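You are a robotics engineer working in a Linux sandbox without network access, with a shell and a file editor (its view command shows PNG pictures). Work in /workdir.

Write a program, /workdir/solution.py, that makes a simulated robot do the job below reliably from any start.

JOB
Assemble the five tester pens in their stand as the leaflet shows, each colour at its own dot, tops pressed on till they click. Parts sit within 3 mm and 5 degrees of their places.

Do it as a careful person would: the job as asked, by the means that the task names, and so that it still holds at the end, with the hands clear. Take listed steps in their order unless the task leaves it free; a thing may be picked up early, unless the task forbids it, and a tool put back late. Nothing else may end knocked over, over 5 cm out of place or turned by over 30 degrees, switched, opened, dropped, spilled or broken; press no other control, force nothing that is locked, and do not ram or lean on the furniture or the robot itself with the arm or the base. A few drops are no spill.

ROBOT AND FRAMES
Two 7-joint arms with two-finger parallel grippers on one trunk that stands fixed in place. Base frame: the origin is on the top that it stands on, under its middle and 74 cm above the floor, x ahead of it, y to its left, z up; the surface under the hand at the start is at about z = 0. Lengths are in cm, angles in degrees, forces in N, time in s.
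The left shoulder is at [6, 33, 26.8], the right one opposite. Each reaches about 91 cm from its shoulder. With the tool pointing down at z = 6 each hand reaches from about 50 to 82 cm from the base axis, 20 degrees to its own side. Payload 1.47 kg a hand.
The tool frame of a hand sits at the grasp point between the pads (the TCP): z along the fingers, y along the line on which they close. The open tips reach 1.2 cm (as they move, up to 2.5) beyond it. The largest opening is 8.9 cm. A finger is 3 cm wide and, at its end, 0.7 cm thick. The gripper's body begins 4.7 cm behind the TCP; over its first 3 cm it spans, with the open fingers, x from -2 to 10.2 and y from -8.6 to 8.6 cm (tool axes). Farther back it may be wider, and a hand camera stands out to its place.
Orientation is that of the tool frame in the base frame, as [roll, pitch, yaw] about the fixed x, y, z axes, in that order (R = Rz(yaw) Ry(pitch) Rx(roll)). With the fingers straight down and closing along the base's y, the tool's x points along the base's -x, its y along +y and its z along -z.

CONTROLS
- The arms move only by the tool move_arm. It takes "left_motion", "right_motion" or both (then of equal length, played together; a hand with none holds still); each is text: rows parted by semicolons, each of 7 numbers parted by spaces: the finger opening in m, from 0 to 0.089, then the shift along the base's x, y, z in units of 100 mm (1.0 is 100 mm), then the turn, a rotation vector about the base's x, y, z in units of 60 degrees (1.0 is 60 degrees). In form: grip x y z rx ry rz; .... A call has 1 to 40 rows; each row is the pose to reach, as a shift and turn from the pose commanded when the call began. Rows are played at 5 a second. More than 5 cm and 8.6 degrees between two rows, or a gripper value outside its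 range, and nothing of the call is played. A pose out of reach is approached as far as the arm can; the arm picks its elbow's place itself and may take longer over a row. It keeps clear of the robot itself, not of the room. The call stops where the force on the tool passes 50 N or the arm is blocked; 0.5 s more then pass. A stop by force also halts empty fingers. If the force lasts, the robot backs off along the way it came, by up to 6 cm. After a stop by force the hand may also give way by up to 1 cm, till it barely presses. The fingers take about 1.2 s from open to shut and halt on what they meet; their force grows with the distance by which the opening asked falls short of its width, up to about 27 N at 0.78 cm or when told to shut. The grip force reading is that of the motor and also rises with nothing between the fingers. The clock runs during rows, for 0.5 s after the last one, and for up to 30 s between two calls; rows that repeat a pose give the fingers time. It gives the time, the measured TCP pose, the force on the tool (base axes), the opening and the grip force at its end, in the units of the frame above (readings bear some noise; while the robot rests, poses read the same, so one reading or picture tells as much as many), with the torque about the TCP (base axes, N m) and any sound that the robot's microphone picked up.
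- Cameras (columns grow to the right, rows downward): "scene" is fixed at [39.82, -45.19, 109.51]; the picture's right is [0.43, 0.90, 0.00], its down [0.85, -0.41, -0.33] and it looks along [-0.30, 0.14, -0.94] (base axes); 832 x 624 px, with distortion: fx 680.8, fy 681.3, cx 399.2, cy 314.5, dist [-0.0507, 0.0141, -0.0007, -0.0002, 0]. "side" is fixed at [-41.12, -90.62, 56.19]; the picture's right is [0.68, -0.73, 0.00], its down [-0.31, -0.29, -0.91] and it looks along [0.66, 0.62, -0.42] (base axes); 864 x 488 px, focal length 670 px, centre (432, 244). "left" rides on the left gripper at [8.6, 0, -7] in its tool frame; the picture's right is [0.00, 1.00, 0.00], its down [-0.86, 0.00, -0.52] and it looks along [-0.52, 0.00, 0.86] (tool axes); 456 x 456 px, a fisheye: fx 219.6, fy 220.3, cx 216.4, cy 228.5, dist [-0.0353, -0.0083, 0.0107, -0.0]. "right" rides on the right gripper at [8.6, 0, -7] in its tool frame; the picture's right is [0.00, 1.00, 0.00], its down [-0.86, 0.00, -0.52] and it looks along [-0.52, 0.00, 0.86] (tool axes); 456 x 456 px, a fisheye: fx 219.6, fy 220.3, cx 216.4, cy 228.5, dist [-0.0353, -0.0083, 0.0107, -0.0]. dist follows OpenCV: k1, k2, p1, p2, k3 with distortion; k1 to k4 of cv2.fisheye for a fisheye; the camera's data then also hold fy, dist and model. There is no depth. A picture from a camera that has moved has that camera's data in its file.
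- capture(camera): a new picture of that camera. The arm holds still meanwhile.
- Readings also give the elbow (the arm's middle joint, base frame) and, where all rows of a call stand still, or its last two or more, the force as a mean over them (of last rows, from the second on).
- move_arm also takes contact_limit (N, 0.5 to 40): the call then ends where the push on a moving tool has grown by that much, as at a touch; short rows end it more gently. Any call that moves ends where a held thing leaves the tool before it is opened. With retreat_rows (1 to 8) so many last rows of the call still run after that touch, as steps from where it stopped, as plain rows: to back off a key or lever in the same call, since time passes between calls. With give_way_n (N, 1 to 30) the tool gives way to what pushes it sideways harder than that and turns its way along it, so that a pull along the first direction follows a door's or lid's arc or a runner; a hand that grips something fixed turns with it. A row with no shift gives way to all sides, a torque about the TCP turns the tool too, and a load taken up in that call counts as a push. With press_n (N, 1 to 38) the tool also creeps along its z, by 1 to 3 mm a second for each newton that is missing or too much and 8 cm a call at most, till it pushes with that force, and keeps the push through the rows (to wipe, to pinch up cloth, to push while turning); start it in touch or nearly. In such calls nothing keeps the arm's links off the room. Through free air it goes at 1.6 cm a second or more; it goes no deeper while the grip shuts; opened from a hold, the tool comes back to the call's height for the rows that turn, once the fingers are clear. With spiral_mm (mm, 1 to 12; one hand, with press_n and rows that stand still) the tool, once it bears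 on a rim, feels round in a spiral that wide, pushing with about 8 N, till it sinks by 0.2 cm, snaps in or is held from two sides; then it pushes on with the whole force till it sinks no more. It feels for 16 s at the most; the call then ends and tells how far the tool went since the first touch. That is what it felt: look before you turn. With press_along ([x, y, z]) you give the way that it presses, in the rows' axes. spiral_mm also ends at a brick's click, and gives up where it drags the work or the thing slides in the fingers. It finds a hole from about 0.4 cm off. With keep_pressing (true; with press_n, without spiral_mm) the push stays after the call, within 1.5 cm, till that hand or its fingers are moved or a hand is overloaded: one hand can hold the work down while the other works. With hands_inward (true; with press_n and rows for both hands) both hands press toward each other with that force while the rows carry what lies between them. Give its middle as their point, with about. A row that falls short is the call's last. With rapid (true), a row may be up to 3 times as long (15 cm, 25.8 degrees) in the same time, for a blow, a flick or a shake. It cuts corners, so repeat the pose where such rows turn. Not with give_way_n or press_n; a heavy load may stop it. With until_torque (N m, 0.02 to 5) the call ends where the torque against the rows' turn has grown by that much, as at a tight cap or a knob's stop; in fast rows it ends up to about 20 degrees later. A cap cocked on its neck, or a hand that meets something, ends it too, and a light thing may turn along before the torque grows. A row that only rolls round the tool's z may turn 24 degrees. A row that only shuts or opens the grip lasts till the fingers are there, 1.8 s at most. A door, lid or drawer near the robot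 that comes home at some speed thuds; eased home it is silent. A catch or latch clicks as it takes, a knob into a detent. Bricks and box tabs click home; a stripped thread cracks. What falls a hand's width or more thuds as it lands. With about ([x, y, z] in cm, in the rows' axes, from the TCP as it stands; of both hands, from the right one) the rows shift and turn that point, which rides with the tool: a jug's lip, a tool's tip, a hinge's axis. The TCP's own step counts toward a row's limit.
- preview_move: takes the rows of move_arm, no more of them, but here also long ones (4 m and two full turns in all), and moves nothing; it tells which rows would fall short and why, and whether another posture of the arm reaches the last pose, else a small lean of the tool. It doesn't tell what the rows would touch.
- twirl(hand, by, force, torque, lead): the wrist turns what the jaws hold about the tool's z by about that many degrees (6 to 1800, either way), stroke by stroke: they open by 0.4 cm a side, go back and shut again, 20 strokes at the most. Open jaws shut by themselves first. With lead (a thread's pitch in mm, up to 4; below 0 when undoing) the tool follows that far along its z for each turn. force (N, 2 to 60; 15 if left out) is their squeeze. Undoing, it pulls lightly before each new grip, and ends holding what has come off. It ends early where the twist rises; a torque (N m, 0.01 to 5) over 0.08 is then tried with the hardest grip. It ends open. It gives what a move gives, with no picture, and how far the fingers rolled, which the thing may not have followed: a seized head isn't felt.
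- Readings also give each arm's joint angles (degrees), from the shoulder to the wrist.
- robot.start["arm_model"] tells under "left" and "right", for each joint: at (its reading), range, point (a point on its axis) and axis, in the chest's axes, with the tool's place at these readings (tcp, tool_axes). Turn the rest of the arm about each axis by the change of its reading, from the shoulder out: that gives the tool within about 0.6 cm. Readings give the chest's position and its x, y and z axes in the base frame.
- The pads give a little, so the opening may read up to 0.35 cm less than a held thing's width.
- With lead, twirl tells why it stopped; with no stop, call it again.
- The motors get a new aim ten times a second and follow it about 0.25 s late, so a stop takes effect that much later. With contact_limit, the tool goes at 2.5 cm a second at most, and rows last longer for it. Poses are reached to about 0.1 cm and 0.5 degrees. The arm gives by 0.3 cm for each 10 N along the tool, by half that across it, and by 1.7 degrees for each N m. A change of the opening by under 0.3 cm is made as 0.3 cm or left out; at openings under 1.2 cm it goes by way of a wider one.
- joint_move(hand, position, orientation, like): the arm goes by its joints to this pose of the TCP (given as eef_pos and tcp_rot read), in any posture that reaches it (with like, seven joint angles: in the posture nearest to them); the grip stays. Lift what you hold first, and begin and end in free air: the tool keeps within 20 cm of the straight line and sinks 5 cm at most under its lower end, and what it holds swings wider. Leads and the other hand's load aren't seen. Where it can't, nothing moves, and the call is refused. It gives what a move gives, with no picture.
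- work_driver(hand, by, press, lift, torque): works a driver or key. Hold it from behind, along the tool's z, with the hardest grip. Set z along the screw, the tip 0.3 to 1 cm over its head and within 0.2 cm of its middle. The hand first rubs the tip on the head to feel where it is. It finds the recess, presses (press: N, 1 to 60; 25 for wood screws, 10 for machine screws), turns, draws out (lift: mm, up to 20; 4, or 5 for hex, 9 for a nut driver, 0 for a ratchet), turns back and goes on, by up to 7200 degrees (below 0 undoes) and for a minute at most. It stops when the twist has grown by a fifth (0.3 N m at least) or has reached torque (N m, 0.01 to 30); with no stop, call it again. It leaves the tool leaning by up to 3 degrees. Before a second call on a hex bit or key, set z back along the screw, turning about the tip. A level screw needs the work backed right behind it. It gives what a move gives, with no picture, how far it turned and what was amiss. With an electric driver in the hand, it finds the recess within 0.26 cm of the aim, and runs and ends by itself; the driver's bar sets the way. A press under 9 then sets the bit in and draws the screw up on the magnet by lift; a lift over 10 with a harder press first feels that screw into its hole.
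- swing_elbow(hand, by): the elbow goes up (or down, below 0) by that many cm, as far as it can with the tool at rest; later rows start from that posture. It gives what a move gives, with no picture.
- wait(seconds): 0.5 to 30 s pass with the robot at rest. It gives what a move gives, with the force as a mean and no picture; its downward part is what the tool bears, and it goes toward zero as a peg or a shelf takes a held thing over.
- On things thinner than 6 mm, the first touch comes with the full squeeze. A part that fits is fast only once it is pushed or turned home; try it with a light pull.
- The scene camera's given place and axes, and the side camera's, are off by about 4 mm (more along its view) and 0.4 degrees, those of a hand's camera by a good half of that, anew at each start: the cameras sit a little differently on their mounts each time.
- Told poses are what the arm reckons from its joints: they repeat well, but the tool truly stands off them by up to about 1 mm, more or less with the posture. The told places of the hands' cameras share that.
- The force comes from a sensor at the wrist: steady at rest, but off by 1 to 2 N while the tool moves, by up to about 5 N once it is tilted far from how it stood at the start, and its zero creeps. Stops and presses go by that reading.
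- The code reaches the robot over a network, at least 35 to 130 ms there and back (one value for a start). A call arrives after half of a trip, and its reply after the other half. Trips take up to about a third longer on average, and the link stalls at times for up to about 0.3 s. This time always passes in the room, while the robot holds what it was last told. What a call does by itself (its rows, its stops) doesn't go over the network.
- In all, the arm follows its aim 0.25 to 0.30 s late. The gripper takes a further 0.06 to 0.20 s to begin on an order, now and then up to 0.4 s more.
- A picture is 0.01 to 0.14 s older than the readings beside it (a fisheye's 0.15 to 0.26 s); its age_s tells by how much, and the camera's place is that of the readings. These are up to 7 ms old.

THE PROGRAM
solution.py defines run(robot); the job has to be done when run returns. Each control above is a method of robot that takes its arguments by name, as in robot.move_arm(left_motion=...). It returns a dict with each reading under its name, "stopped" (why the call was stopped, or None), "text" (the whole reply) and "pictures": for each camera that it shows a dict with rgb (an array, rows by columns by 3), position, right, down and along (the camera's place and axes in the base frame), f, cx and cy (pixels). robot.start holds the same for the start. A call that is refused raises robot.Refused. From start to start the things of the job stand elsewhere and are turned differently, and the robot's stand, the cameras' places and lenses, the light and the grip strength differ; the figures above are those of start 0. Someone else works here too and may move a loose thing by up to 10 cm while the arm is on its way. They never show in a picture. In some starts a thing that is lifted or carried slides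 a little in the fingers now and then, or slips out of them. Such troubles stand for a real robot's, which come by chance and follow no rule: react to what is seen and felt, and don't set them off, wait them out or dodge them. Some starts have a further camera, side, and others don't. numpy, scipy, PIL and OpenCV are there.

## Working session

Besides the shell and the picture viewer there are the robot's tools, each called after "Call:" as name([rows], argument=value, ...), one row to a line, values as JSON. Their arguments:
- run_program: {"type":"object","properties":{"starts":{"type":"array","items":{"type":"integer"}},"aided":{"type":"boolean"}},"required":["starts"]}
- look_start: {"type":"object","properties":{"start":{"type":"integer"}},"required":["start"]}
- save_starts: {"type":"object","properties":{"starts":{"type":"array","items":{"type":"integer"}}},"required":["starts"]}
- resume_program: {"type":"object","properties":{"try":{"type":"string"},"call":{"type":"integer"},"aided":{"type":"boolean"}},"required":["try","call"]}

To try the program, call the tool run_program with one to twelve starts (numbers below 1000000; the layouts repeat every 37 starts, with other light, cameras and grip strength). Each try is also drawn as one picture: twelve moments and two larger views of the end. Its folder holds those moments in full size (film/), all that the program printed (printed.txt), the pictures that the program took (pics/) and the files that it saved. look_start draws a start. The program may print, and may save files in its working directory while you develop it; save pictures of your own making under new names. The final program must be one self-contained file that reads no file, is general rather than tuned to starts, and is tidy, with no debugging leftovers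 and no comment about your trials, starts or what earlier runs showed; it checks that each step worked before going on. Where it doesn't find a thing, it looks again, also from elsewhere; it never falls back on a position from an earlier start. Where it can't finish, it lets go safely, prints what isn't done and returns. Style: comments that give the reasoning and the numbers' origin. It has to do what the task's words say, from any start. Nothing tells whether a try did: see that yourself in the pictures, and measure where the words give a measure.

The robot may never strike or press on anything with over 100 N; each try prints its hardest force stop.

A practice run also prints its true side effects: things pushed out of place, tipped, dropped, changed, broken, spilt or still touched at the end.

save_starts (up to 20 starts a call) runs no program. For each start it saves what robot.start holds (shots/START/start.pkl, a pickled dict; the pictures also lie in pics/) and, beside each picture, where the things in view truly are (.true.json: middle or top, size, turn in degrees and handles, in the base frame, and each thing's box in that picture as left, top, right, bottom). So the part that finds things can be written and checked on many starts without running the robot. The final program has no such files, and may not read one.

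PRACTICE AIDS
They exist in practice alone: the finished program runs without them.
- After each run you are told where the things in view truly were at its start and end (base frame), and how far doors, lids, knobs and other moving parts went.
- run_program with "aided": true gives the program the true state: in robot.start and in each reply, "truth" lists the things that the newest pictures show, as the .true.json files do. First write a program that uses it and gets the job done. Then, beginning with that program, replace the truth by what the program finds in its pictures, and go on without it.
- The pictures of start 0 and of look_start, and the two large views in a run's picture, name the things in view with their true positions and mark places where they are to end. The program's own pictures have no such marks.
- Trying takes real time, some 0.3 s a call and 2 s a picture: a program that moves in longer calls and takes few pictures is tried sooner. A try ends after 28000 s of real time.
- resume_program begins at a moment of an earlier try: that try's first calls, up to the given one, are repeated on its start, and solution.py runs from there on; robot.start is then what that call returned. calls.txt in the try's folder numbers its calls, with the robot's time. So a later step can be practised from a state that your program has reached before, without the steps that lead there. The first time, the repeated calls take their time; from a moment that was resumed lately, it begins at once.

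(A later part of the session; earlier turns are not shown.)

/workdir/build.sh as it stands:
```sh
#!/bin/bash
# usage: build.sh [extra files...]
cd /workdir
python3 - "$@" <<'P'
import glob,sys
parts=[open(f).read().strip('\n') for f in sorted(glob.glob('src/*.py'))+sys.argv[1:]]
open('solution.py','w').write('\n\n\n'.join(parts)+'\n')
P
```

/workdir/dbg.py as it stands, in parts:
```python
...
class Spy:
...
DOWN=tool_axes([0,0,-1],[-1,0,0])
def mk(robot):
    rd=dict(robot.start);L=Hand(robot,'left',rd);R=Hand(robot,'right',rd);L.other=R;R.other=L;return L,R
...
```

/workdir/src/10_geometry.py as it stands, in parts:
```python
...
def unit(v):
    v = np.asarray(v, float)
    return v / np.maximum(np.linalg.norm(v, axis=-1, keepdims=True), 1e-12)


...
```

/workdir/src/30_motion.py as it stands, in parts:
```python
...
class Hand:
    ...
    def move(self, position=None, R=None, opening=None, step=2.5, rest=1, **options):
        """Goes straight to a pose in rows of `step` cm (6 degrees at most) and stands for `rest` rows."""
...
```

Call:
resume_program(try="012_start1", call=88, aided=true)

```text
start 1: the program ran to its end; ended at 191 s after 44 calls; force stops 0; side effects: pen top black is still touched; picture: runs/015_start1/film.png
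truly, at the start (base frame, cm): black pen barrel middle [31.9, 17.4, 2.7], turned -90.0 degrees; bare black refill middle [35.5, -26.4, 6.6], turned -90.0 degrees; blue pen barrel middle [31.9, 30.0, 2.7], turned -90.0 degrees; bare blue refill middle [35.5, -38.8, 6.6], turned -90.0 degrees; red pen barrel middle [31.9, 21.6, 2.7], turned -90.0 degrees; bare red refill middle [35.5, -30.4, 6.6], turned -90.0 degrees; green pen barrel middle [31.9, 13.2, 2.7], turned -90.0 degrees; bare green refill middle [35.5, -22.2, 6.6], turned -90.0 degrees; orange pen barrel middle [31.9, 25.8, 2.7], turned -90.0 degrees; bare orange refill middle [35.5, -34.7, 6.6], turned -90.0 degrees; black pen top middle [27.6, -30.5, 3.5], turned -90.0 degrees; blue pen top middle [31.9, -32.9, 1.5], turned 69.0 degrees; red pen top middle [24.6, -39.7, 1.5], turned -24.0 degrees; green pen top middle [27.6, -22.1, 3.5], turned -90.0 degrees; orange pen top middle [27.6, -26.3, 3.5], turned -90.0 degrees; tester pen leaflet middle [57.9, 4.9, 13.3], turned -85.0 degrees
truly, at the end (base frame, cm): black pen barrel middle [31.4, 3.9, 7.4], turned -67.0 degrees; bare black refill middle [20.3, 10.9, 0.8], turned -76.0 degrees; blue pen barrel middle [31.6, -0.3, 7.4], turned -67.0 degrees; bare blue refill middle [35.5, -38.8, 6.6], turned -90.0 degrees; red pen barrel middle [31.9, 21.6, 2.7], turned -90.0 degrees; bare red refill middle [35.5, -30.4, 6.6], turned -90.0 degrees; green pen barrel middle [31.8, 13.2, 2.7], turned -90.0 degrees; bare green refill middle [35.5, -22.2, 6.6], turned -90.0 degrees; orange pen barrel middle [31.9, 25.8, 2.7], turned -90.0 degrees; bare orange refill middle [35.5, -34.7, 6.6], turned -90.0 degrees; black pen top middle [32.1, -0.3, 16.3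], turned -90.0 degrees; blue pen top middle [31.9, -32.9, 1.5], turned 69.0 degrees; red pen top middle [24.6, -39.7, 1.5], turned -24.0 degrees; green pen top middle [27.5, -22.1, 3.5], turned -90.0 degrees; orange pen top middle [27.5, -26.3, 3.5], turned -90.0 degrees; pen tester stand middle [30.8, -4.5, 3.4], turned -90.0 degrees
.4, 7.4] -67.0 1 [1.5, 13.3]
   T black pen top [31.5, -0.5, 14.6] -90.0 0 [12.8, 16.4]
offset 0.3 0
  #22 move r [31.91, -0.27, 16.72] [-180.0, 0.1, -179.8] F [0.1, -0.2, 0.3] w 1.25 q [80, -6, -28, 134, -4, 52, -126]  {'contact_limit': 2.5} 
   T blue pen barrel [31.7, -0.3, 7.4] -67.0 1 [1.5, 13.3]
   T black pen top [31.8, -0.3, 14.6] -90.0 0 [12.8, 16.4]
offset -0.3 0
  #26 move r [31.34, -0.21, 17.21] [180.0, 0.1, -179.8] F [0.1, -0.3, 0.4] w 1.25 q [80, -7, -28, 134, -4, 53, -124]  {'contact_limit': 2.5} ["stopped in row 9 (right hand): the force on the tool changed by as much as was asked; the commanded pose now lies on the row's line, as far along as t"]
   T blue pen barrel [31.6, -0.3, 7.4] -67.0 0 [1.5, 13.3]
   T black pen top [31.3, -0.2, 15.1] -90.0 0 [13.3, 16.9]
offset 0 0.3
  #30 move r [31.64, 0.09, 17.23] [-180.0, 0.1, 179.7] F [0.0, -0.2, 0.4] w 1.25 q [80, -6, -27, 133, -4, 53, -124]  {'contact_limit': 2.5} ["stopped in row 11 (right hand): the force on the tool changed by as much as was asked; the commanded pose now lies on the row's line, as far along as "]
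   T blue pen barrel [31.6, -0.3, 7.4] -67.0 0 [1.5, 13.3]
   T black pen top [31.6, 0.1, 15.1] -90.0 0 [13.3, 16.9]
offset 0.4 0
  #34 move r [32.08, -0.23, 17.22] [-180.0, 0.1, -179.8] F [0.2, -0.3, 0.5] w 1.25 q [79, -6, -27, 133, -4, 53, -126]  {'contact_limit': 2.5} ["stopped in row 11 (right hand): the force on the tool changed by as much as was asked; the commanded pose now lies on the row's line, as far along as "]
   T blue pen barrel [31.6, -0.3, 7.4] -67.0 0 [1.5, 13.3]
   T black pen top [32.0, -0.3, 15.1] -90.0 0 [13.3, 16.9]
offset 0 -0.4
  #38 move r [31.63, -0.6, 17.23] [-179.9, 0.0, -179.8] F [0.2, -0.7, 0.5] w 1.25 q [79, -8, -27, 134, -4, 53, -125]  {'contact_limit': 2.5} ["stopped in row 10 (right hand): the force on the tool changed by as much as was asked; the commanded pose now lies on the row's line, as far along as "]
   T blue pen barrel [31.6, -0.3, 7.4] -67.0 0 [1.5, 13.3]
   T black pen top [31.6, -0.6, 15.1] -90.0 0 [13.3, 16.9]
offset 0.55 0
  #42 move r [32.25, -0.21, 17.22] [179.8, -0.1, -179.8] F [0.3, -0.3, 0.5] w 1.25 q [78, -6, -27, 133, -3, 53, -126]  {'contact_limit': 2.5} ["stopped in row 10 (right hand): the force on the tool changed by as much as was asked; the commanded pose now lies on the row's line, as far along as "]
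   T blue pen barrel [31.6, -0.3, 7.4] -67.0 0 [1.5, 13.3]
   T black pen top [32.2, -0.2, 15.1] -90.0 0 [13.3, 16.9]
```

```bash
cd /workdir && head -24 runs/015_start1/printed.txt | cut -c1-150
```

```text
offset 0.1 0
  #2 move r [31.83, -0.31, 16.68] [-180.0, 0.0, -179.6] F [0.3, -0.2, 0.0] w 1.25 q [82, -6, -30, 134, -4, 52, -126]  {'contact_limit': 2.5} 
   T blue pen barrel [31.6, -0.3, 7.4] -67.0 0 [1.5, 13.3]
   T black pen top [31.7, -0.3, 14.6] -90.0 0 [12.8, 16.4]
offset 0.2 0
  #6 move r [31.84, -0.27, 16.7] [-179.9, -0.1, 179.9] F [0.2, 0.0, 0.2] w 1.25 q [82, -6, -30, 134, -4, 52, -125]  {'contact_limit': 2.5} 
   T blue pen barrel [31.7, -0.3, 7.4] -67.0 1 [1.5, 13.3]
   T black pen top [31.8, -0.3, 14.6] -90.0 0 [12.8, 16.4]
offset -0.2 0
  #10 move r [31.36, -0.25, 16.77] [-179.7, -0.3, -179.9] F [0.1, -0.2, 0.0] w 1.25 q [82, -7, -29, 134, -4, 52, -125]  {'contact_limit': 2.5} 
   T blue pen barrel [31.4, -0.3, 7.4] -67.0 1 [1.5, 13.3]
   T black pen top [31.3, -0.3, 14.6] -90.0 1 [12.8, 16.4]
offset 0 0.2
  #14 move r [31.61, -0.04, 17.23] [-180.0, 0.1, -179.8] F [-0.1, 0.0, 0.5] w 1.25 q [82, -7, -29, 133, -4, 53, -125]  {'contact_limit': 2.5} ["stoppe
   T blue pen barrel [31.6, -0.3, 7.4] -67.0 0 [1.5, 13.3]
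   T black pen top [31.5, -0.1, 15.1] -90.0 0 [13.3, 16.9]
offset 0 -0.2
  #18 move r [31.57, -0.48, 16.69] [-180.0, 0.1, -179.8] F [-0.2, 0.0, 0.2] w 1.25 q [81, -7, -28, 134, -4, 52, -125]  {'contact_limit': 2.5} 
   T blue pen barrel [31.6, -0.4, 7.4] -67.0 1 [1.5, 13.3]
   T black pen top [31.5, -0.5, 14.6] -90.0 0 [12.8, 16.4]
offset 0.3 0
  #22 move r [31.91, -0.27, 16.72] [-180.0, 0.1, -179.8] F [0.1, -0.2, 0.3] w 1.25 q [80, -6, -28, 134, -4, 52, -126]  {'contact_limit': 2.5} 
   T blue pen barrel [31.7, -0.3, 7.4] -67.0 1 [1.5, 13.3]
   T black pen top [31.8, -0.3, 14.6] -90.0 0 [12.8, 16.4]
```

```bash
cd /workdir && grep -n -B3 -A8 "contact_limit" runs/012_start1/printed.txt | cut -c1-190 | head -60; ls runs/012_start1/pics | head -40
```

```text
6-  #6 move l [46.21, 2.04, 33.17] [-180.0, 0.0, 179.9] F [0.1, 0.0, 0.1] w 2.96 q [31, 6, 7, 93, -1, 81, -142]   
7-  #7 join l [44.29, 11.16, 18.28] [173.1, -21.1, -177.1] F [0.1, -0.2, 0.7] w 2.96 q [1, 16, 29, 105, -2, 82, -147] dq 0  
8-  #8 join l [37.68, 17.43, 11.37] [-179.8, -39.9, 179.6] F [-0.1, -0.2, 1.0] w 2.96 q [-29, 27, 51, 116, -4, 84, -152] dq 0  
9:  #9 move l [37.76, 17.36, 4.29] [-179.9, -39.9, -179.8] F [-0.4, 0.3, 0.6] w 2.96 q [-24, 36, 46, 118, -10, 75, -150]  {'contact_limit': 6} 
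10-  #10 move l [37.77, 17.35, 4.29] [179.5, -39.9, -179.4] F [-0.7, 0.2, 0.4] w 1.12 q [-24, 36, 46, 118, -10, 75, -149]   
11-  #11 move l [37.69, 17.4, 12.42] [-179.9, -40.2, 179.7] F [-0.6, 0.3, 0.4] w 1.12 q [-29, 26, 52, 115, -3, 85, -152]   
12-  #12 join l [35.69, 8.82, 21.25] [160.1, 4.7, -158.2] F [0.2, 0.2, 0.3] w 1.12 q [-26, -7, 70, 121, -6, 78, -113] dq 0  
13-  #13 join l [30.35, 2.7, 21.56] [179.9, 50.2, -135.0] F [0.0, 0.1, -0.4] w 1.12 q [-23, -40, 88, 127, -9, 70, -72] dq 1  
14-  #14 move l [30.37, 2.81, 18.69] [179.9, 50.1, -135.0] F [0.2, -0.4, -0.2] w 1.12 q [-26, -40, 92, 129, -8, 66, -70]   
15-  #15 move l [30.34, 2.7, 18.6] [-179.6, 49.7, -134.6] F [0.1, -0.1, -0.2] w 1.12 q [-26, -40, 92, 129, -8, 66, -70]   
16-  #16 move l [30.32, 2.71, 18.63] [179.8, 50.1, -135.6] F [0.2, 0.0, -0.2] w 1.12 q [-26, -40, 92, 129, -8, 66, -70]   
17-  #17 move l [30.33, 2.81, 18.63] [179.9, 50.1, -135.0] F [0.1, -0.1, -0.3] w 1.12 q [-26, -40, 92, 129, -8, 66, -70]   
18:  #19 move l [30.44, 2.75, 16.05] [-179.6, 49.8, -134.6] F [0.3, 0.1, 0.5] w 1.12 q [-29, -41, 96, 130, -7, 63, -68]  {'contact_limit': 3} ["stopped in row 2 (left hand): the force on the
19-   T black pen barrel [31.5, 3.9, 10.2] -61.0 1 [4.3, 16.1]
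20-  #21 move l [30.35, 2.77, 16.04] [-179.5, 49.9, -134.5] F [0.0, -0.1, -0.4] w 2.96 q [-29, -41, 96, 130, -7, 63, -68]   
21-  #22 move l [27.64, 0.08, 22.27] [-179.5, 49.9, -134.5] F [0.0, 0.0, -0.1] w 2.96 q [-24, -39, 91, 122, -8, 75, -70]   
22-   T black pen barrel [31.4, 3.9, 7.4] -68.0 5 [1.5, 13.3]
23-   T pen tester stand [30.8, -4.5, 3.4] -90.0 0 [0.9, 5.9]
24-  #25 join l [34.33, 11.96, 18.62] [-138.5, 17.4, -20.8] F [0.1, -0.5, 0.3] w 2.96 q [-51, -44, 93, 120, 7, 84, 2] dq 1  
25-  #26 join l [36.6, 21.94, 14.76] [-144.4, -21.3, 70.3] F [-0.1, -0.1, 0.5] w 2.96 q [-79, -51, 95, 119, 23, 94, 73] dq 0  
26-  #27 join l [37.72, 30.05, 11.34] [-179.7, -40.0, 179.9] F [-0.2, -0.2, 0.5] w 2.96 q [-107, -57, 96, 118, 39, 103, 144] dq 1  
27:  #28 move l [37.7, 29.96, 4.33] [179.7, -40.1, -179.8] F [0.0, -0.3, 0.6] w 2.96 q [-110, -62, 105, 119, 46, 97, 143]  {'contact_limit': 6} 
28-  #29 move l [37.7, 29.96, 4.32] [179.7, -40.1, -179.8] F [-0.1, -0.3, 0.4] w 1.17 q [-110, -62, 105, 119, 46, 97, 143]   
29-  #30 move l [37.75, 29.97, 12.38] [179.7, -40.1, -179.8] F [-0.5, 0.3, 0.5] w 1.17 q [-106, -57, 95, 117, 38, 104, 144]   
30-  #31 join l [37.98, 27.64, 17.92] [-158.3, -38.6, 105.4] F [-0.2, 0.2, 0.4] w 1.17 q [-86, -53, 91, 117, 20, 97, 98] dq 0  
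31-  #32 join l [39.92, 23.19, 24.69] [-133.2, -25.8, 34.1] F [-0.2, 0.0, 0.1] w 1.17 q [-67, -48, 88, 116, 1, 90, 54] dq 0  
32-  #33 join l [37.94, 11.34, 23.03] [-131.4, 22.7, -33.9] F [0.1, 0.2, 0.0] w 1.17 q [-52, -39, 96, 117, -9, 83, -4] dq 0  
33-  #34 join l [30.34, -1.53, 21.58] [180.0, 49.9, -135.0] F [0.3, -0.3, -0.6] w 1.17 q [-36, -30, 103, 117, -17, 75, -64] dq 1  
34-  #35 move l [30.35, -1.36, 18.67] [180.0, 49.9, -135.1] F [0.3, 0.1, -0.4] w 1.17 q [-38, -32, 106, 120, -16, 71, -62]   
35-  #36 move l [30.35, -1.47, 18.68] [-180.0, 50.0, -135.1] F [0.3, 0.2, -0.3] w 1.17 q [-38, -33, 106, 119, -16, 71, -62]   
36-  #37 move l [30.34, -1.48, 18.56] [179.9, 50.0, -135.1] F [0.1, 0.0, -0.2] w 1.17 q [-38, -33, 106, 119, -16, 71, -62]   
37-  #38 move l [30.34, -1.47, 18.66] [-180.0, 49.9, -135.1] F [0.5, -0.4, -0.5] w 1.17 q [-38, -33, 106, 119, -16, 71, -62]   
38:  #40 move l [30.37, -1.51, 15.98] [179.9, 50.0, -134.7] F [0.1, -0.4, 1.1] w 1.12 q [-41, -35, 110, 120, -14, 68, -62]  {'contact_limit': 3} ["stopped in row 2 (left hand): the force on 
39-   T blue pen barrel [31.5, -0.3, 10.2] -59.0 1 [4.3, 16.1]
40-  #42 move l [30.37, -1.51, 15.97] [179.9, 50.0, -134.6] F [0.1, -0.4, 0.2] w 2.96 q [-41, -35, 110, 120, -14, 68, -62]   
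41-  #43 move l [27.58, -4.14, 22.16] [179.9, 50.0, -134.7] F [0.1, -0.3, -0.4] w 2.96 q [-37, -33, 107, 111, -14, 80, -63]   
42-   T blue pen barrel [31.6, -0.3, 7.4] -67.0 0 [1.5, 13.3]
43-   T pen tester stand [30.8, -4.5, 3.4] -90.0 0 [0.9, 5.9]
44-  #46 join l [37.63, 5.58, 35.55] [-152.4, 20.3, -78.0] F [0.5, -0.2, 0.0] w 2.96 q [-15, -24, 61, 112, -13, 80, -36] dq 2  
45-  #47 join l [45.29, 21.34, 36.97] [-165.4, -0.5, -34.3] F [0.0, -0.5, 0.2] w 2.96 q [3, -17, 18, 112, -9, 80, -12] dq 0  
46-  #48 join l [47.44, 37.85, 29.89] [-176.3, 4.1, 14.2] F [0.2, -0.1, 0.8] w 2.96 q [22, -9, -25, 113, -7, 80, 13] dq 2  
--
62-   T black pen barrel [31.4, 3.9, 7.4] -68.0 5 [1.5, 13.3]
63-   T bare black refill [31.4, 3.8, 19.7] -90.0 1 [14.4, 24.9]
64-   T black pen top [27.5, -30.5, 3.5] -90.0 0 [1.7, 5.3]
65:  #66 move r [31.53, 3.91, 17.37] [180.0, 0.2, -180.0] F [0.0, 0.1, 1.3] w 0.6 q [85, 0, -29, 127, 0, 54, -124]  {'contact_limit': 2} ["stopped in row 4 (right hand): the force on the too
66-   T black pen barrel [31.3, 3.9, 7.4] -68.0 5 [1.5, 13.3]
67-   T bare black refill [31.8, 3.9, 11.1] -90.0 5 [5.9, 16.4]
68-   T black pen top [27.5, -30.5, 3.5] -90.0 0 [1.7, 5.3]
69-  #69 move r [31.53, 3.91, 17.37] [180.0, 0.2, -180.0] F [-0.2, 0.1, 0.3] w 2.0 q [85, 0, -29, 127, 0, 54, -124]   
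70-   T black pen barrel [31.3, 3.9, 7.4] -68.0 5 [1.5, 13.3]
71-   T bare black refill [31.8, 4.2, 11.1] -88.0 8 [5.9, 16.4]
72-   T black pen top [27.5, -30.5, 3.5] -90.0 0 [1.7, 5.3]
73-  #71 move r [31.52, 3.89, 21.99] [179.8, -0.2, -180.0] F [-0.2, 0.0, 0.1] w 2.99 q [84, -4, -28, 122, -2, 61, -123]   ['heard: thud']
000_left.json
000_left.png
000_right.json
000_right.png
000_scene.json
000_scene.png
000_side.json
000_side.png
023_left.json
023_left.png
025_scene.json
025_scene.png
028_left.json
028_left.png
029_scene.json
029_scene.png
048_left.json
048_left.png
051_scene.json
051_scene.png
054_left.json
054_left.png
055_scene.json
055_scene.png
073_scene.json
073_scene.png
079_right.json
079_right.png
080_scene.json
080_scene.png
082_right.json
082_right.png
083_scene.json
083_scene.png
085_scene.json
085_scene.png
088_right.json
088_right.png
096_right.json
096_right.png
```

```bash
cd /workdir && python3 -c "
import cv2,numpy as np
ims=[cv2.imread('runs/012_start1/pics/%s.png'%n) for n in ['023_left','048_left','082_right','096_right']]
ims=[cv2.resize(i[130:400,80:350],None,fx=2,fy=2,interpolation=cv2.INTER_CUBIC) for i in ims]
cv2.imwrite('v/a.png',np.vstack([np.hstack(ims[:2]),np.hstack(ims[2:])]))"
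```

```text
(no output)
```

View /workdir/v/a.png

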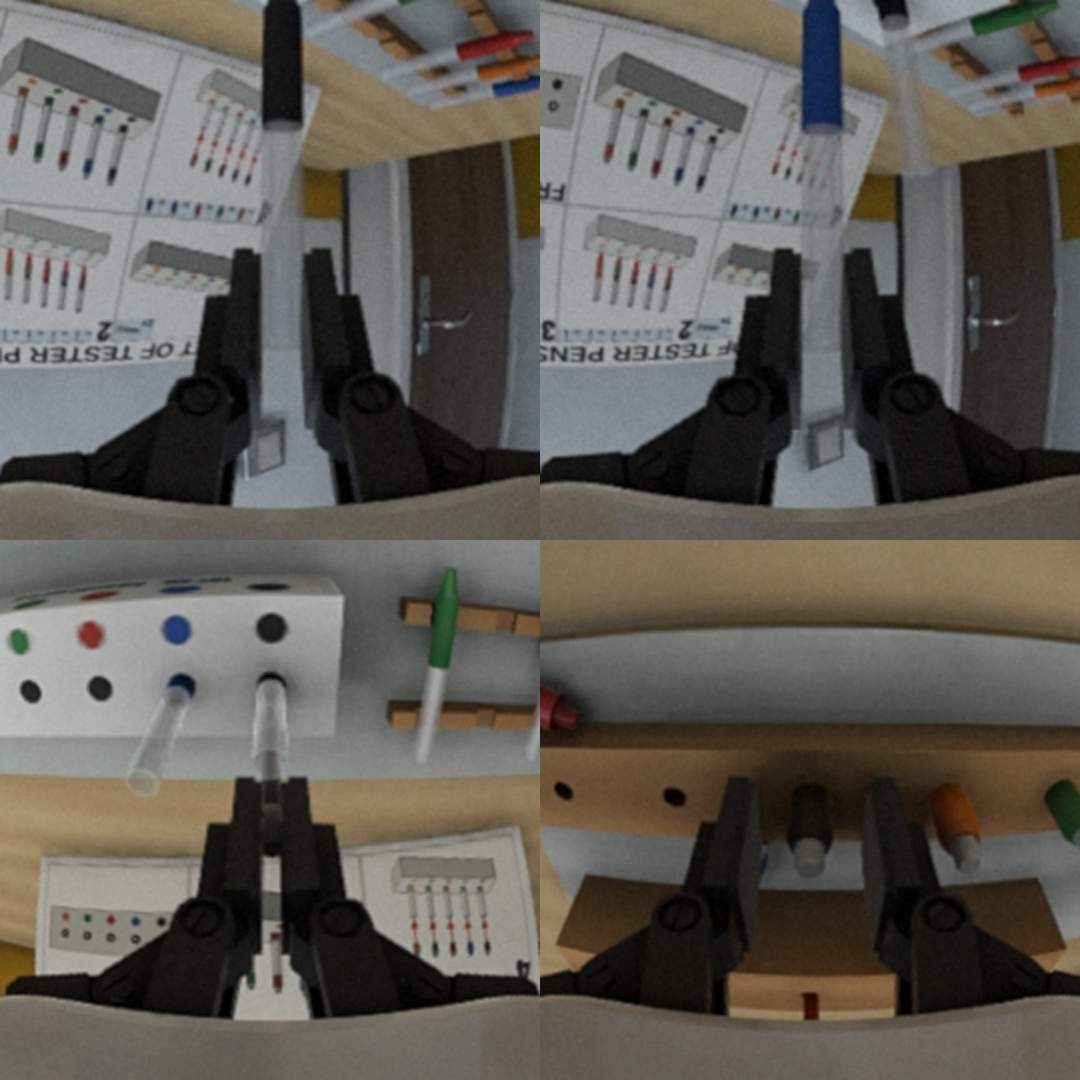

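```bash
cd /workdir && cat > exp.py <<'E'
def run(robot):
    r=Spy(robot,False);L,Rh=mk(r);A=np.array
    Rh.opening=0.3
    Rh.move(A([31.65,-0.3,21]),DOWN)
    rng=np.random.default_rng(0)
    def rel(d,n=1,rest=1,**k):
        rows=';'.join('0.003 %.5f %.5f %.5f 0 0 0'%tuple(d*min(1,(i+1)/n)/10) for i in range(n+rest))
        L=r.move_arm(right_motion=rows,**k);Rh.readings.update(L);return L
    cmd=Rh.position
    for size,n in((0.03,1),(0.06,1),(0.12,1),(0.3,1),(1,1),(1,10)):
        print('size',size,n)
        for k in range(6):
            d=unit(rng.normal(size=3))*size;p=Rh.position;R=Rh.R
            L=rel(d,n);cmd=cmd+d
            print('  d',d,'got',Rh.position-p,'cum err',Rh.position-cmd,'rot',Rotation.from_matrix(Rh.R@DOWN.T).as_rotvec(degrees=True),L['right_moment'])
    print('servo')
    for k in range(4):
        t=A([31.65,-0.3,21])+rng.normal(size=3)
        Rh.move(t,DOWN);e=[np.linalg.norm(Rh.position-t)]
        for j in range(5):
            rel(t-Rh.position);e.append(np.linalg.norm(Rh.position-t))
        print(A(e))
E
./build.sh dbg.py exp.py
```

```text
(no output)
```

Call:
resume_program(try="012_start1", call=88, aided=true)

```text
start 1: the program ran to its end; ended at 206 s after 61 calls; force stops 0; side effects: pen top black is still touched; picture: runs/016_start1/film.png
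truly, at the start (base frame, cm): black pen barrel middle [31.9, 17.4, 2.7], turned -90.0 degrees; bare black refill middle [35.5, -26.4, 6.6], turned -90.0 degrees; blue pen barrel middle [31.9, 30.0, 2.7], turned -90.0 degrees; bare blue refill middle [35.5, -38.8, 6.6], turned -90.0 degrees; red pen barrel middle [31.9, 21.6, 2.7], turned -90.0 degrees; bare red refill middle [35.5, -30.4, 6.6], turned -90.0 degrees; green pen barrel middle [31.9, 13.2, 2.7], turned -90.0 degrees; bare green refill middle [35.5, -22.2, 6.6], turned -90.0 degrees; orange pen barrel middle [31.9, 25.8, 2.7], turned -90.0 degrees; bare orange refill middle [35.5, -34.7, 6.6], turned -90.0 degrees; black pen top middle [27.6, -30.5, 3.5], turned -90.0 degrees; blue pen top middle [31.9, -32.9, 1.5], turned 69.0 degrees; red pen top middle [24.6, -39.7, 1.5], turned -24.0 degrees; green pen top middle [27.6, -22.1, 3.5], turned -90.0 degrees; orange pen top middle [27.6, -26.3, 3.5], turned -90.0 degrees; tester pen leaflet middle [57.9, 4.9, 13.3], turned -85.0 degrees
truly, at the end (base frame, cm): black pen barrel middle [31.4, 3.8, 7.4], turned -67.0 degrees; bare black refill middle [20.3, 10.9, 0.8], turned -58.0 degrees; blue pen barrel middle [31.6, -0.3, 7.4], turned -67.0 degrees; bare blue refill middle [35.5, -38.8, 6.6], turned -90.0 degrees; red pen barrel middle [31.9, 21.6, 2.7], turned -90.0 degrees; bare red refill middle [35.5, -30.4, 6.6], turned -90.0 degrees; green pen barrel middle [31.8, 13.2, 2.7], turned -90.0 degrees; bare green refill middle [35.5, -22.2, 6.6], turned -90.0 degrees; orange pen barrel middle [31.9, 25.8, 2.7], turned -90.0 degrees; bare orange refill middle [35.5, -34.7, 6.6], turned -90.0 degrees; black pen top middle [32.3, 0.6, 20.0],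 turned -90.0 degrees; blue pen top middle [31.9, -32.9, 1.5], turned 69.0 degrees; red pen top middle [24.6, -39.7, 1.5], turned -24.0 degrees; green pen top middle [27.5, -22.1, 3.5], turned -90.0 degrees; orange pen top middle [27.5, -26.3, 3.5], turned -90.0 degrees; pen tester stand middle [30.8, -4.5, 3.4], turned -90.0 degrees
  0.08] cum err [ 0.01 -0.    0.09] rot [-0.   0.  -0.1] [0.02, -0.01, 0.0]
  d [0.1  0.07 0.02] got [0.11 0.09 0.02] cum err [0.03 0.02 0.09] rot [-0.   0.  -0.1] [0.0, -0.03, 0.0]
  d [-0.11 -0.    0.06] got [-0.12 -0.01  0.09] cum err [0.01 0.01 0.12] rot [-0.   0.  -0.1] [0.04, 0.03, 0.0]
size 0.3 1
  d [-0.27  0.08  0.09] got [-0.22  0.11  0.09] cum err [0.07 0.03 0.12] rot [-0. -0.  0.] [0.02, 0.0, 0.0]
  d [ 0.14 -0.23 -0.13] got [ 0.1  -0.23 -0.18] cum err [0.03 0.04 0.07] rot [-0.   0.  -0.1] [0.02, -0.02, 0.0]
  d [-0.06 -0.16  0.24] got [-0.08 -0.2   0.24] cum err [0.01 0.   0.06] rot [-0.   0.  -0.1] [0.01, 0.0, 0.0]
  d [-0.23  0.15 -0.12] got [-0.21  0.11 -0.09] cum err [ 0.03 -0.04  0.09] rot [-0.   0.  -0.1] [0.02, 0.02, 0.0]
  d [0.22 0.18 0.09] got [0.2  0.2  0.07] cum err [ 0.01 -0.02  0.08] rot [-0.   0.  -0.1] [0.02, -0.01, 0.0]
  d [-0.29  0.01  0.09] got [-0.32  0.01  0.03] cum err [-0.02 -0.02  0.02] rot [-0.   0.  -0.1] [0.01, -0.01, 0.0]
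size 1 1
  d [ 0.46 -0.28  0.84] got [ 0.5  -0.29  0.85] cum err [ 0.01 -0.03  0.03] rot [-0.   0.  -0.1] [0.03, 0.01, 0.0]
  d [-0.76 -0.38  0.53] got [-0.75 -0.38  0.55] cum err [ 0.02 -0.03  0.04] rot [-0.   0.1 -0. ] [0.0, 0.02, 0.0]
  d [0.02 1.   0.09] got [0.01 1.07 0.08] cum err [0.   0.05 0.03] rot [-0.   0.  -0.1] [0.02, 0.02, -0.01]
  d [-0.48 -0.29 -0.83] got [-0.44 -0.34 -0.82] cum err [ 0.04 -0.01  0.04] rot [-0.   0.  -0.1] [0.06, -0.01, 0.0]
  d [-0.83  0.41  0.38] got [-0.89  0.43  0.43] cum err [-0.02  0.01  0.09] rot [-0.  0. -0.] [0.04, 0.02, 0.0]
  d [ 0.57 -0.33  0.75] got [ 0.56 -0.36  0.69] cum err [-0.03 -0.01  0.03] rot [-0.   0.  -0.1] [0.04, 0.01, -0.01]
size 1 10
  d [-0.17  0.95 -0.26] got [-0.12  0.97 -0.27] cum err [0.02 0.01 0.02] rot [-0.   0.  -0.1] [0.03, 0.03, 0.0]
  d [-0.57  0.19  0.8 ] got [-0.55  0.15  0.85] cum err [ 0.04 -0.04  0.07] rot [-0.   0.  -0.1] [0.09, 0.01, 0.0]
  d [ 0.11 -0.4  -0.91] got [ 0.07 -0.41 -0.98] cum err [ 0.   -0.05  0.01] rot [-0.   0.  -0.1] [0.03, 0.05, 0.0]
  d [-0.78  0.28  0.55] got [-0.83  0.32  0.57] cum err [-0.04 -0.01  0.02] rot [-0.  0. -0.] [0.04, 0.04, 0.0]
  d [-0.12 -0.77  0.63] got [-0.09 -0.78  0.68] cum err [-0.01 -0.02  0.08] rot [ 0.   0.1 -0.1] [0.03, -0.01, 0.0]
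  d [-0.8  -0.45  0.39] got [-0.76 -0.44  0.38] cum err [ 0.03 -0.01  0.07] rot [-0.   0.  -0.1] [0.07, 0.01, -0.01]
servo
[0.08 0.05 0.03 0.03 0.03 0.12]
[0.08 0.06 0.05 0.12 0.08 0.08]
[0.09 0.08 0.06 0.06 0.06 0.15]
[0.06 0.04 0.07 0.07 0.12 0.07]
```

```bash
cd /workdir && head -22 runs/016_start1/printed.txt | cut -c1-150
```

```text
size 0.03 1
  d [ 0.01 -0.01  0.03] got [0.04 0.01 0.11] cum err [0.03 0.02 0.08] rot [-0.   0.  -0.1] [-0.01, 0.05, 0.0]
  d [ 0.   -0.02  0.02] got [ 0.   -0.01 -0.01] cum err [0.03 0.03 0.05] rot [-0.   0.  -0.1] [0.0, 0.05, 0.0]
  d [ 0.02  0.02 -0.01] got [0. 0. 0.] cum err [0.01 0.01 0.07] rot [-0.   0.  -0.1] [-0.01, 0.04, 0.0]
  d [-0.03 -0.01  0.  ] got [0. 0. 0.] cum err [0.03 0.03 0.07] rot [-0.   0.  -0.1] [-0.03, 0.04, 0.0]
  d [-0.03 -0.   -0.01] got [0. 0. 0.] cum err [0.06 0.03 0.08] rot [-0.   0.  -0.1] [-0.01, 0.05, 0.0]
  d [-0.02 -0.02 -0.01] got [0. 0. 0.] cum err [0.08 0.05 0.09] rot [-0.   0.  -0.1] [0.0, 0.04, 0.0]
size 0.06 1
  d [ 0.02  0.06 -0.01] got [0. 0. 0.] cum err [ 0.06 -0.01  0.1 ] rot [-0.   0.  -0.1] [-0.01, 0.05, 0.0]
  d [ 0.05 -0.03  0.01] got [0. 0. 0.] cum err [0.01 0.02 0.08] rot [-0.   0.  -0.1] [-0.02, 0.05, 0.0]
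  d [ 0.05  0.   -0.04] got [0.08 0.02 0.  ] cum err [0.04 0.03 0.12] rot [-0.   0.  -0.1] [-0.02, 0.0, 0.0]
  d [-0.05 -0.03  0.01] got [-0.13 -0.11 -0.01] cum err [-0.03 -0.05  0.1 ] rot [-0.   0.  -0.1] [-0.02, -0.02, 0.0]
  d [-0.06 -0.01 -0.01] got [0.01 0.   0.  ] cum err [ 0.03 -0.04  0.11] rot [-0.   0.  -0.1] [-0.03, -0.02, 0.0]
  d [0.05 0.02 0.03] got [0.   0.01 0.  ] cum err [-0.01 -0.05  0.08] rot [-0.   0.  -0.1] [-0.02, -0.02, 0.0]
size 0.12 1
  d [-0.08 -0.02  0.09] got [ 0.01 -0.01  0.11] cum err [ 0.07 -0.04  0.09] rot [-0.   0.  -0.1] [-0.02, 0.04, 0.0]
  d [ 0.07 -0.06  0.07] got [ 0.    0.   -0.01] cum err [-0.    0.02  0.01] rot [-0.   0.  -0.1] [-0.03, 0.03, -0.01]
  d [0.1  0.06 0.02] got [ 0.11 -0.01  0.11] cum err [ 0.01 -0.05  0.1 ] rot [-0.   0.  -0.1] [0.01, 0.0, 0.0]
  d [-0.02  0.07  0.1 ] got [-0.01  0.12  0.08] cum err [ 0.01 -0.    0.09] rot [-0.   0.  -0.1] [0.02, -0.01, 0.0]
  d [0.1  0.07 0.02] got [0.11 0.09 0.02] cum err [0.03 0.02 0.09] rot [-0.   0.  -0.1] [0.0, -0.03, 0.0]
  d [-0.11 -0.    0.06] got [-0.12 -0.01  0.09] cum err [0.01 0.01 0.12] rot [-0.   0.  -0.1] [0.04, 0.03, 0.0]
size 0.3 1
```

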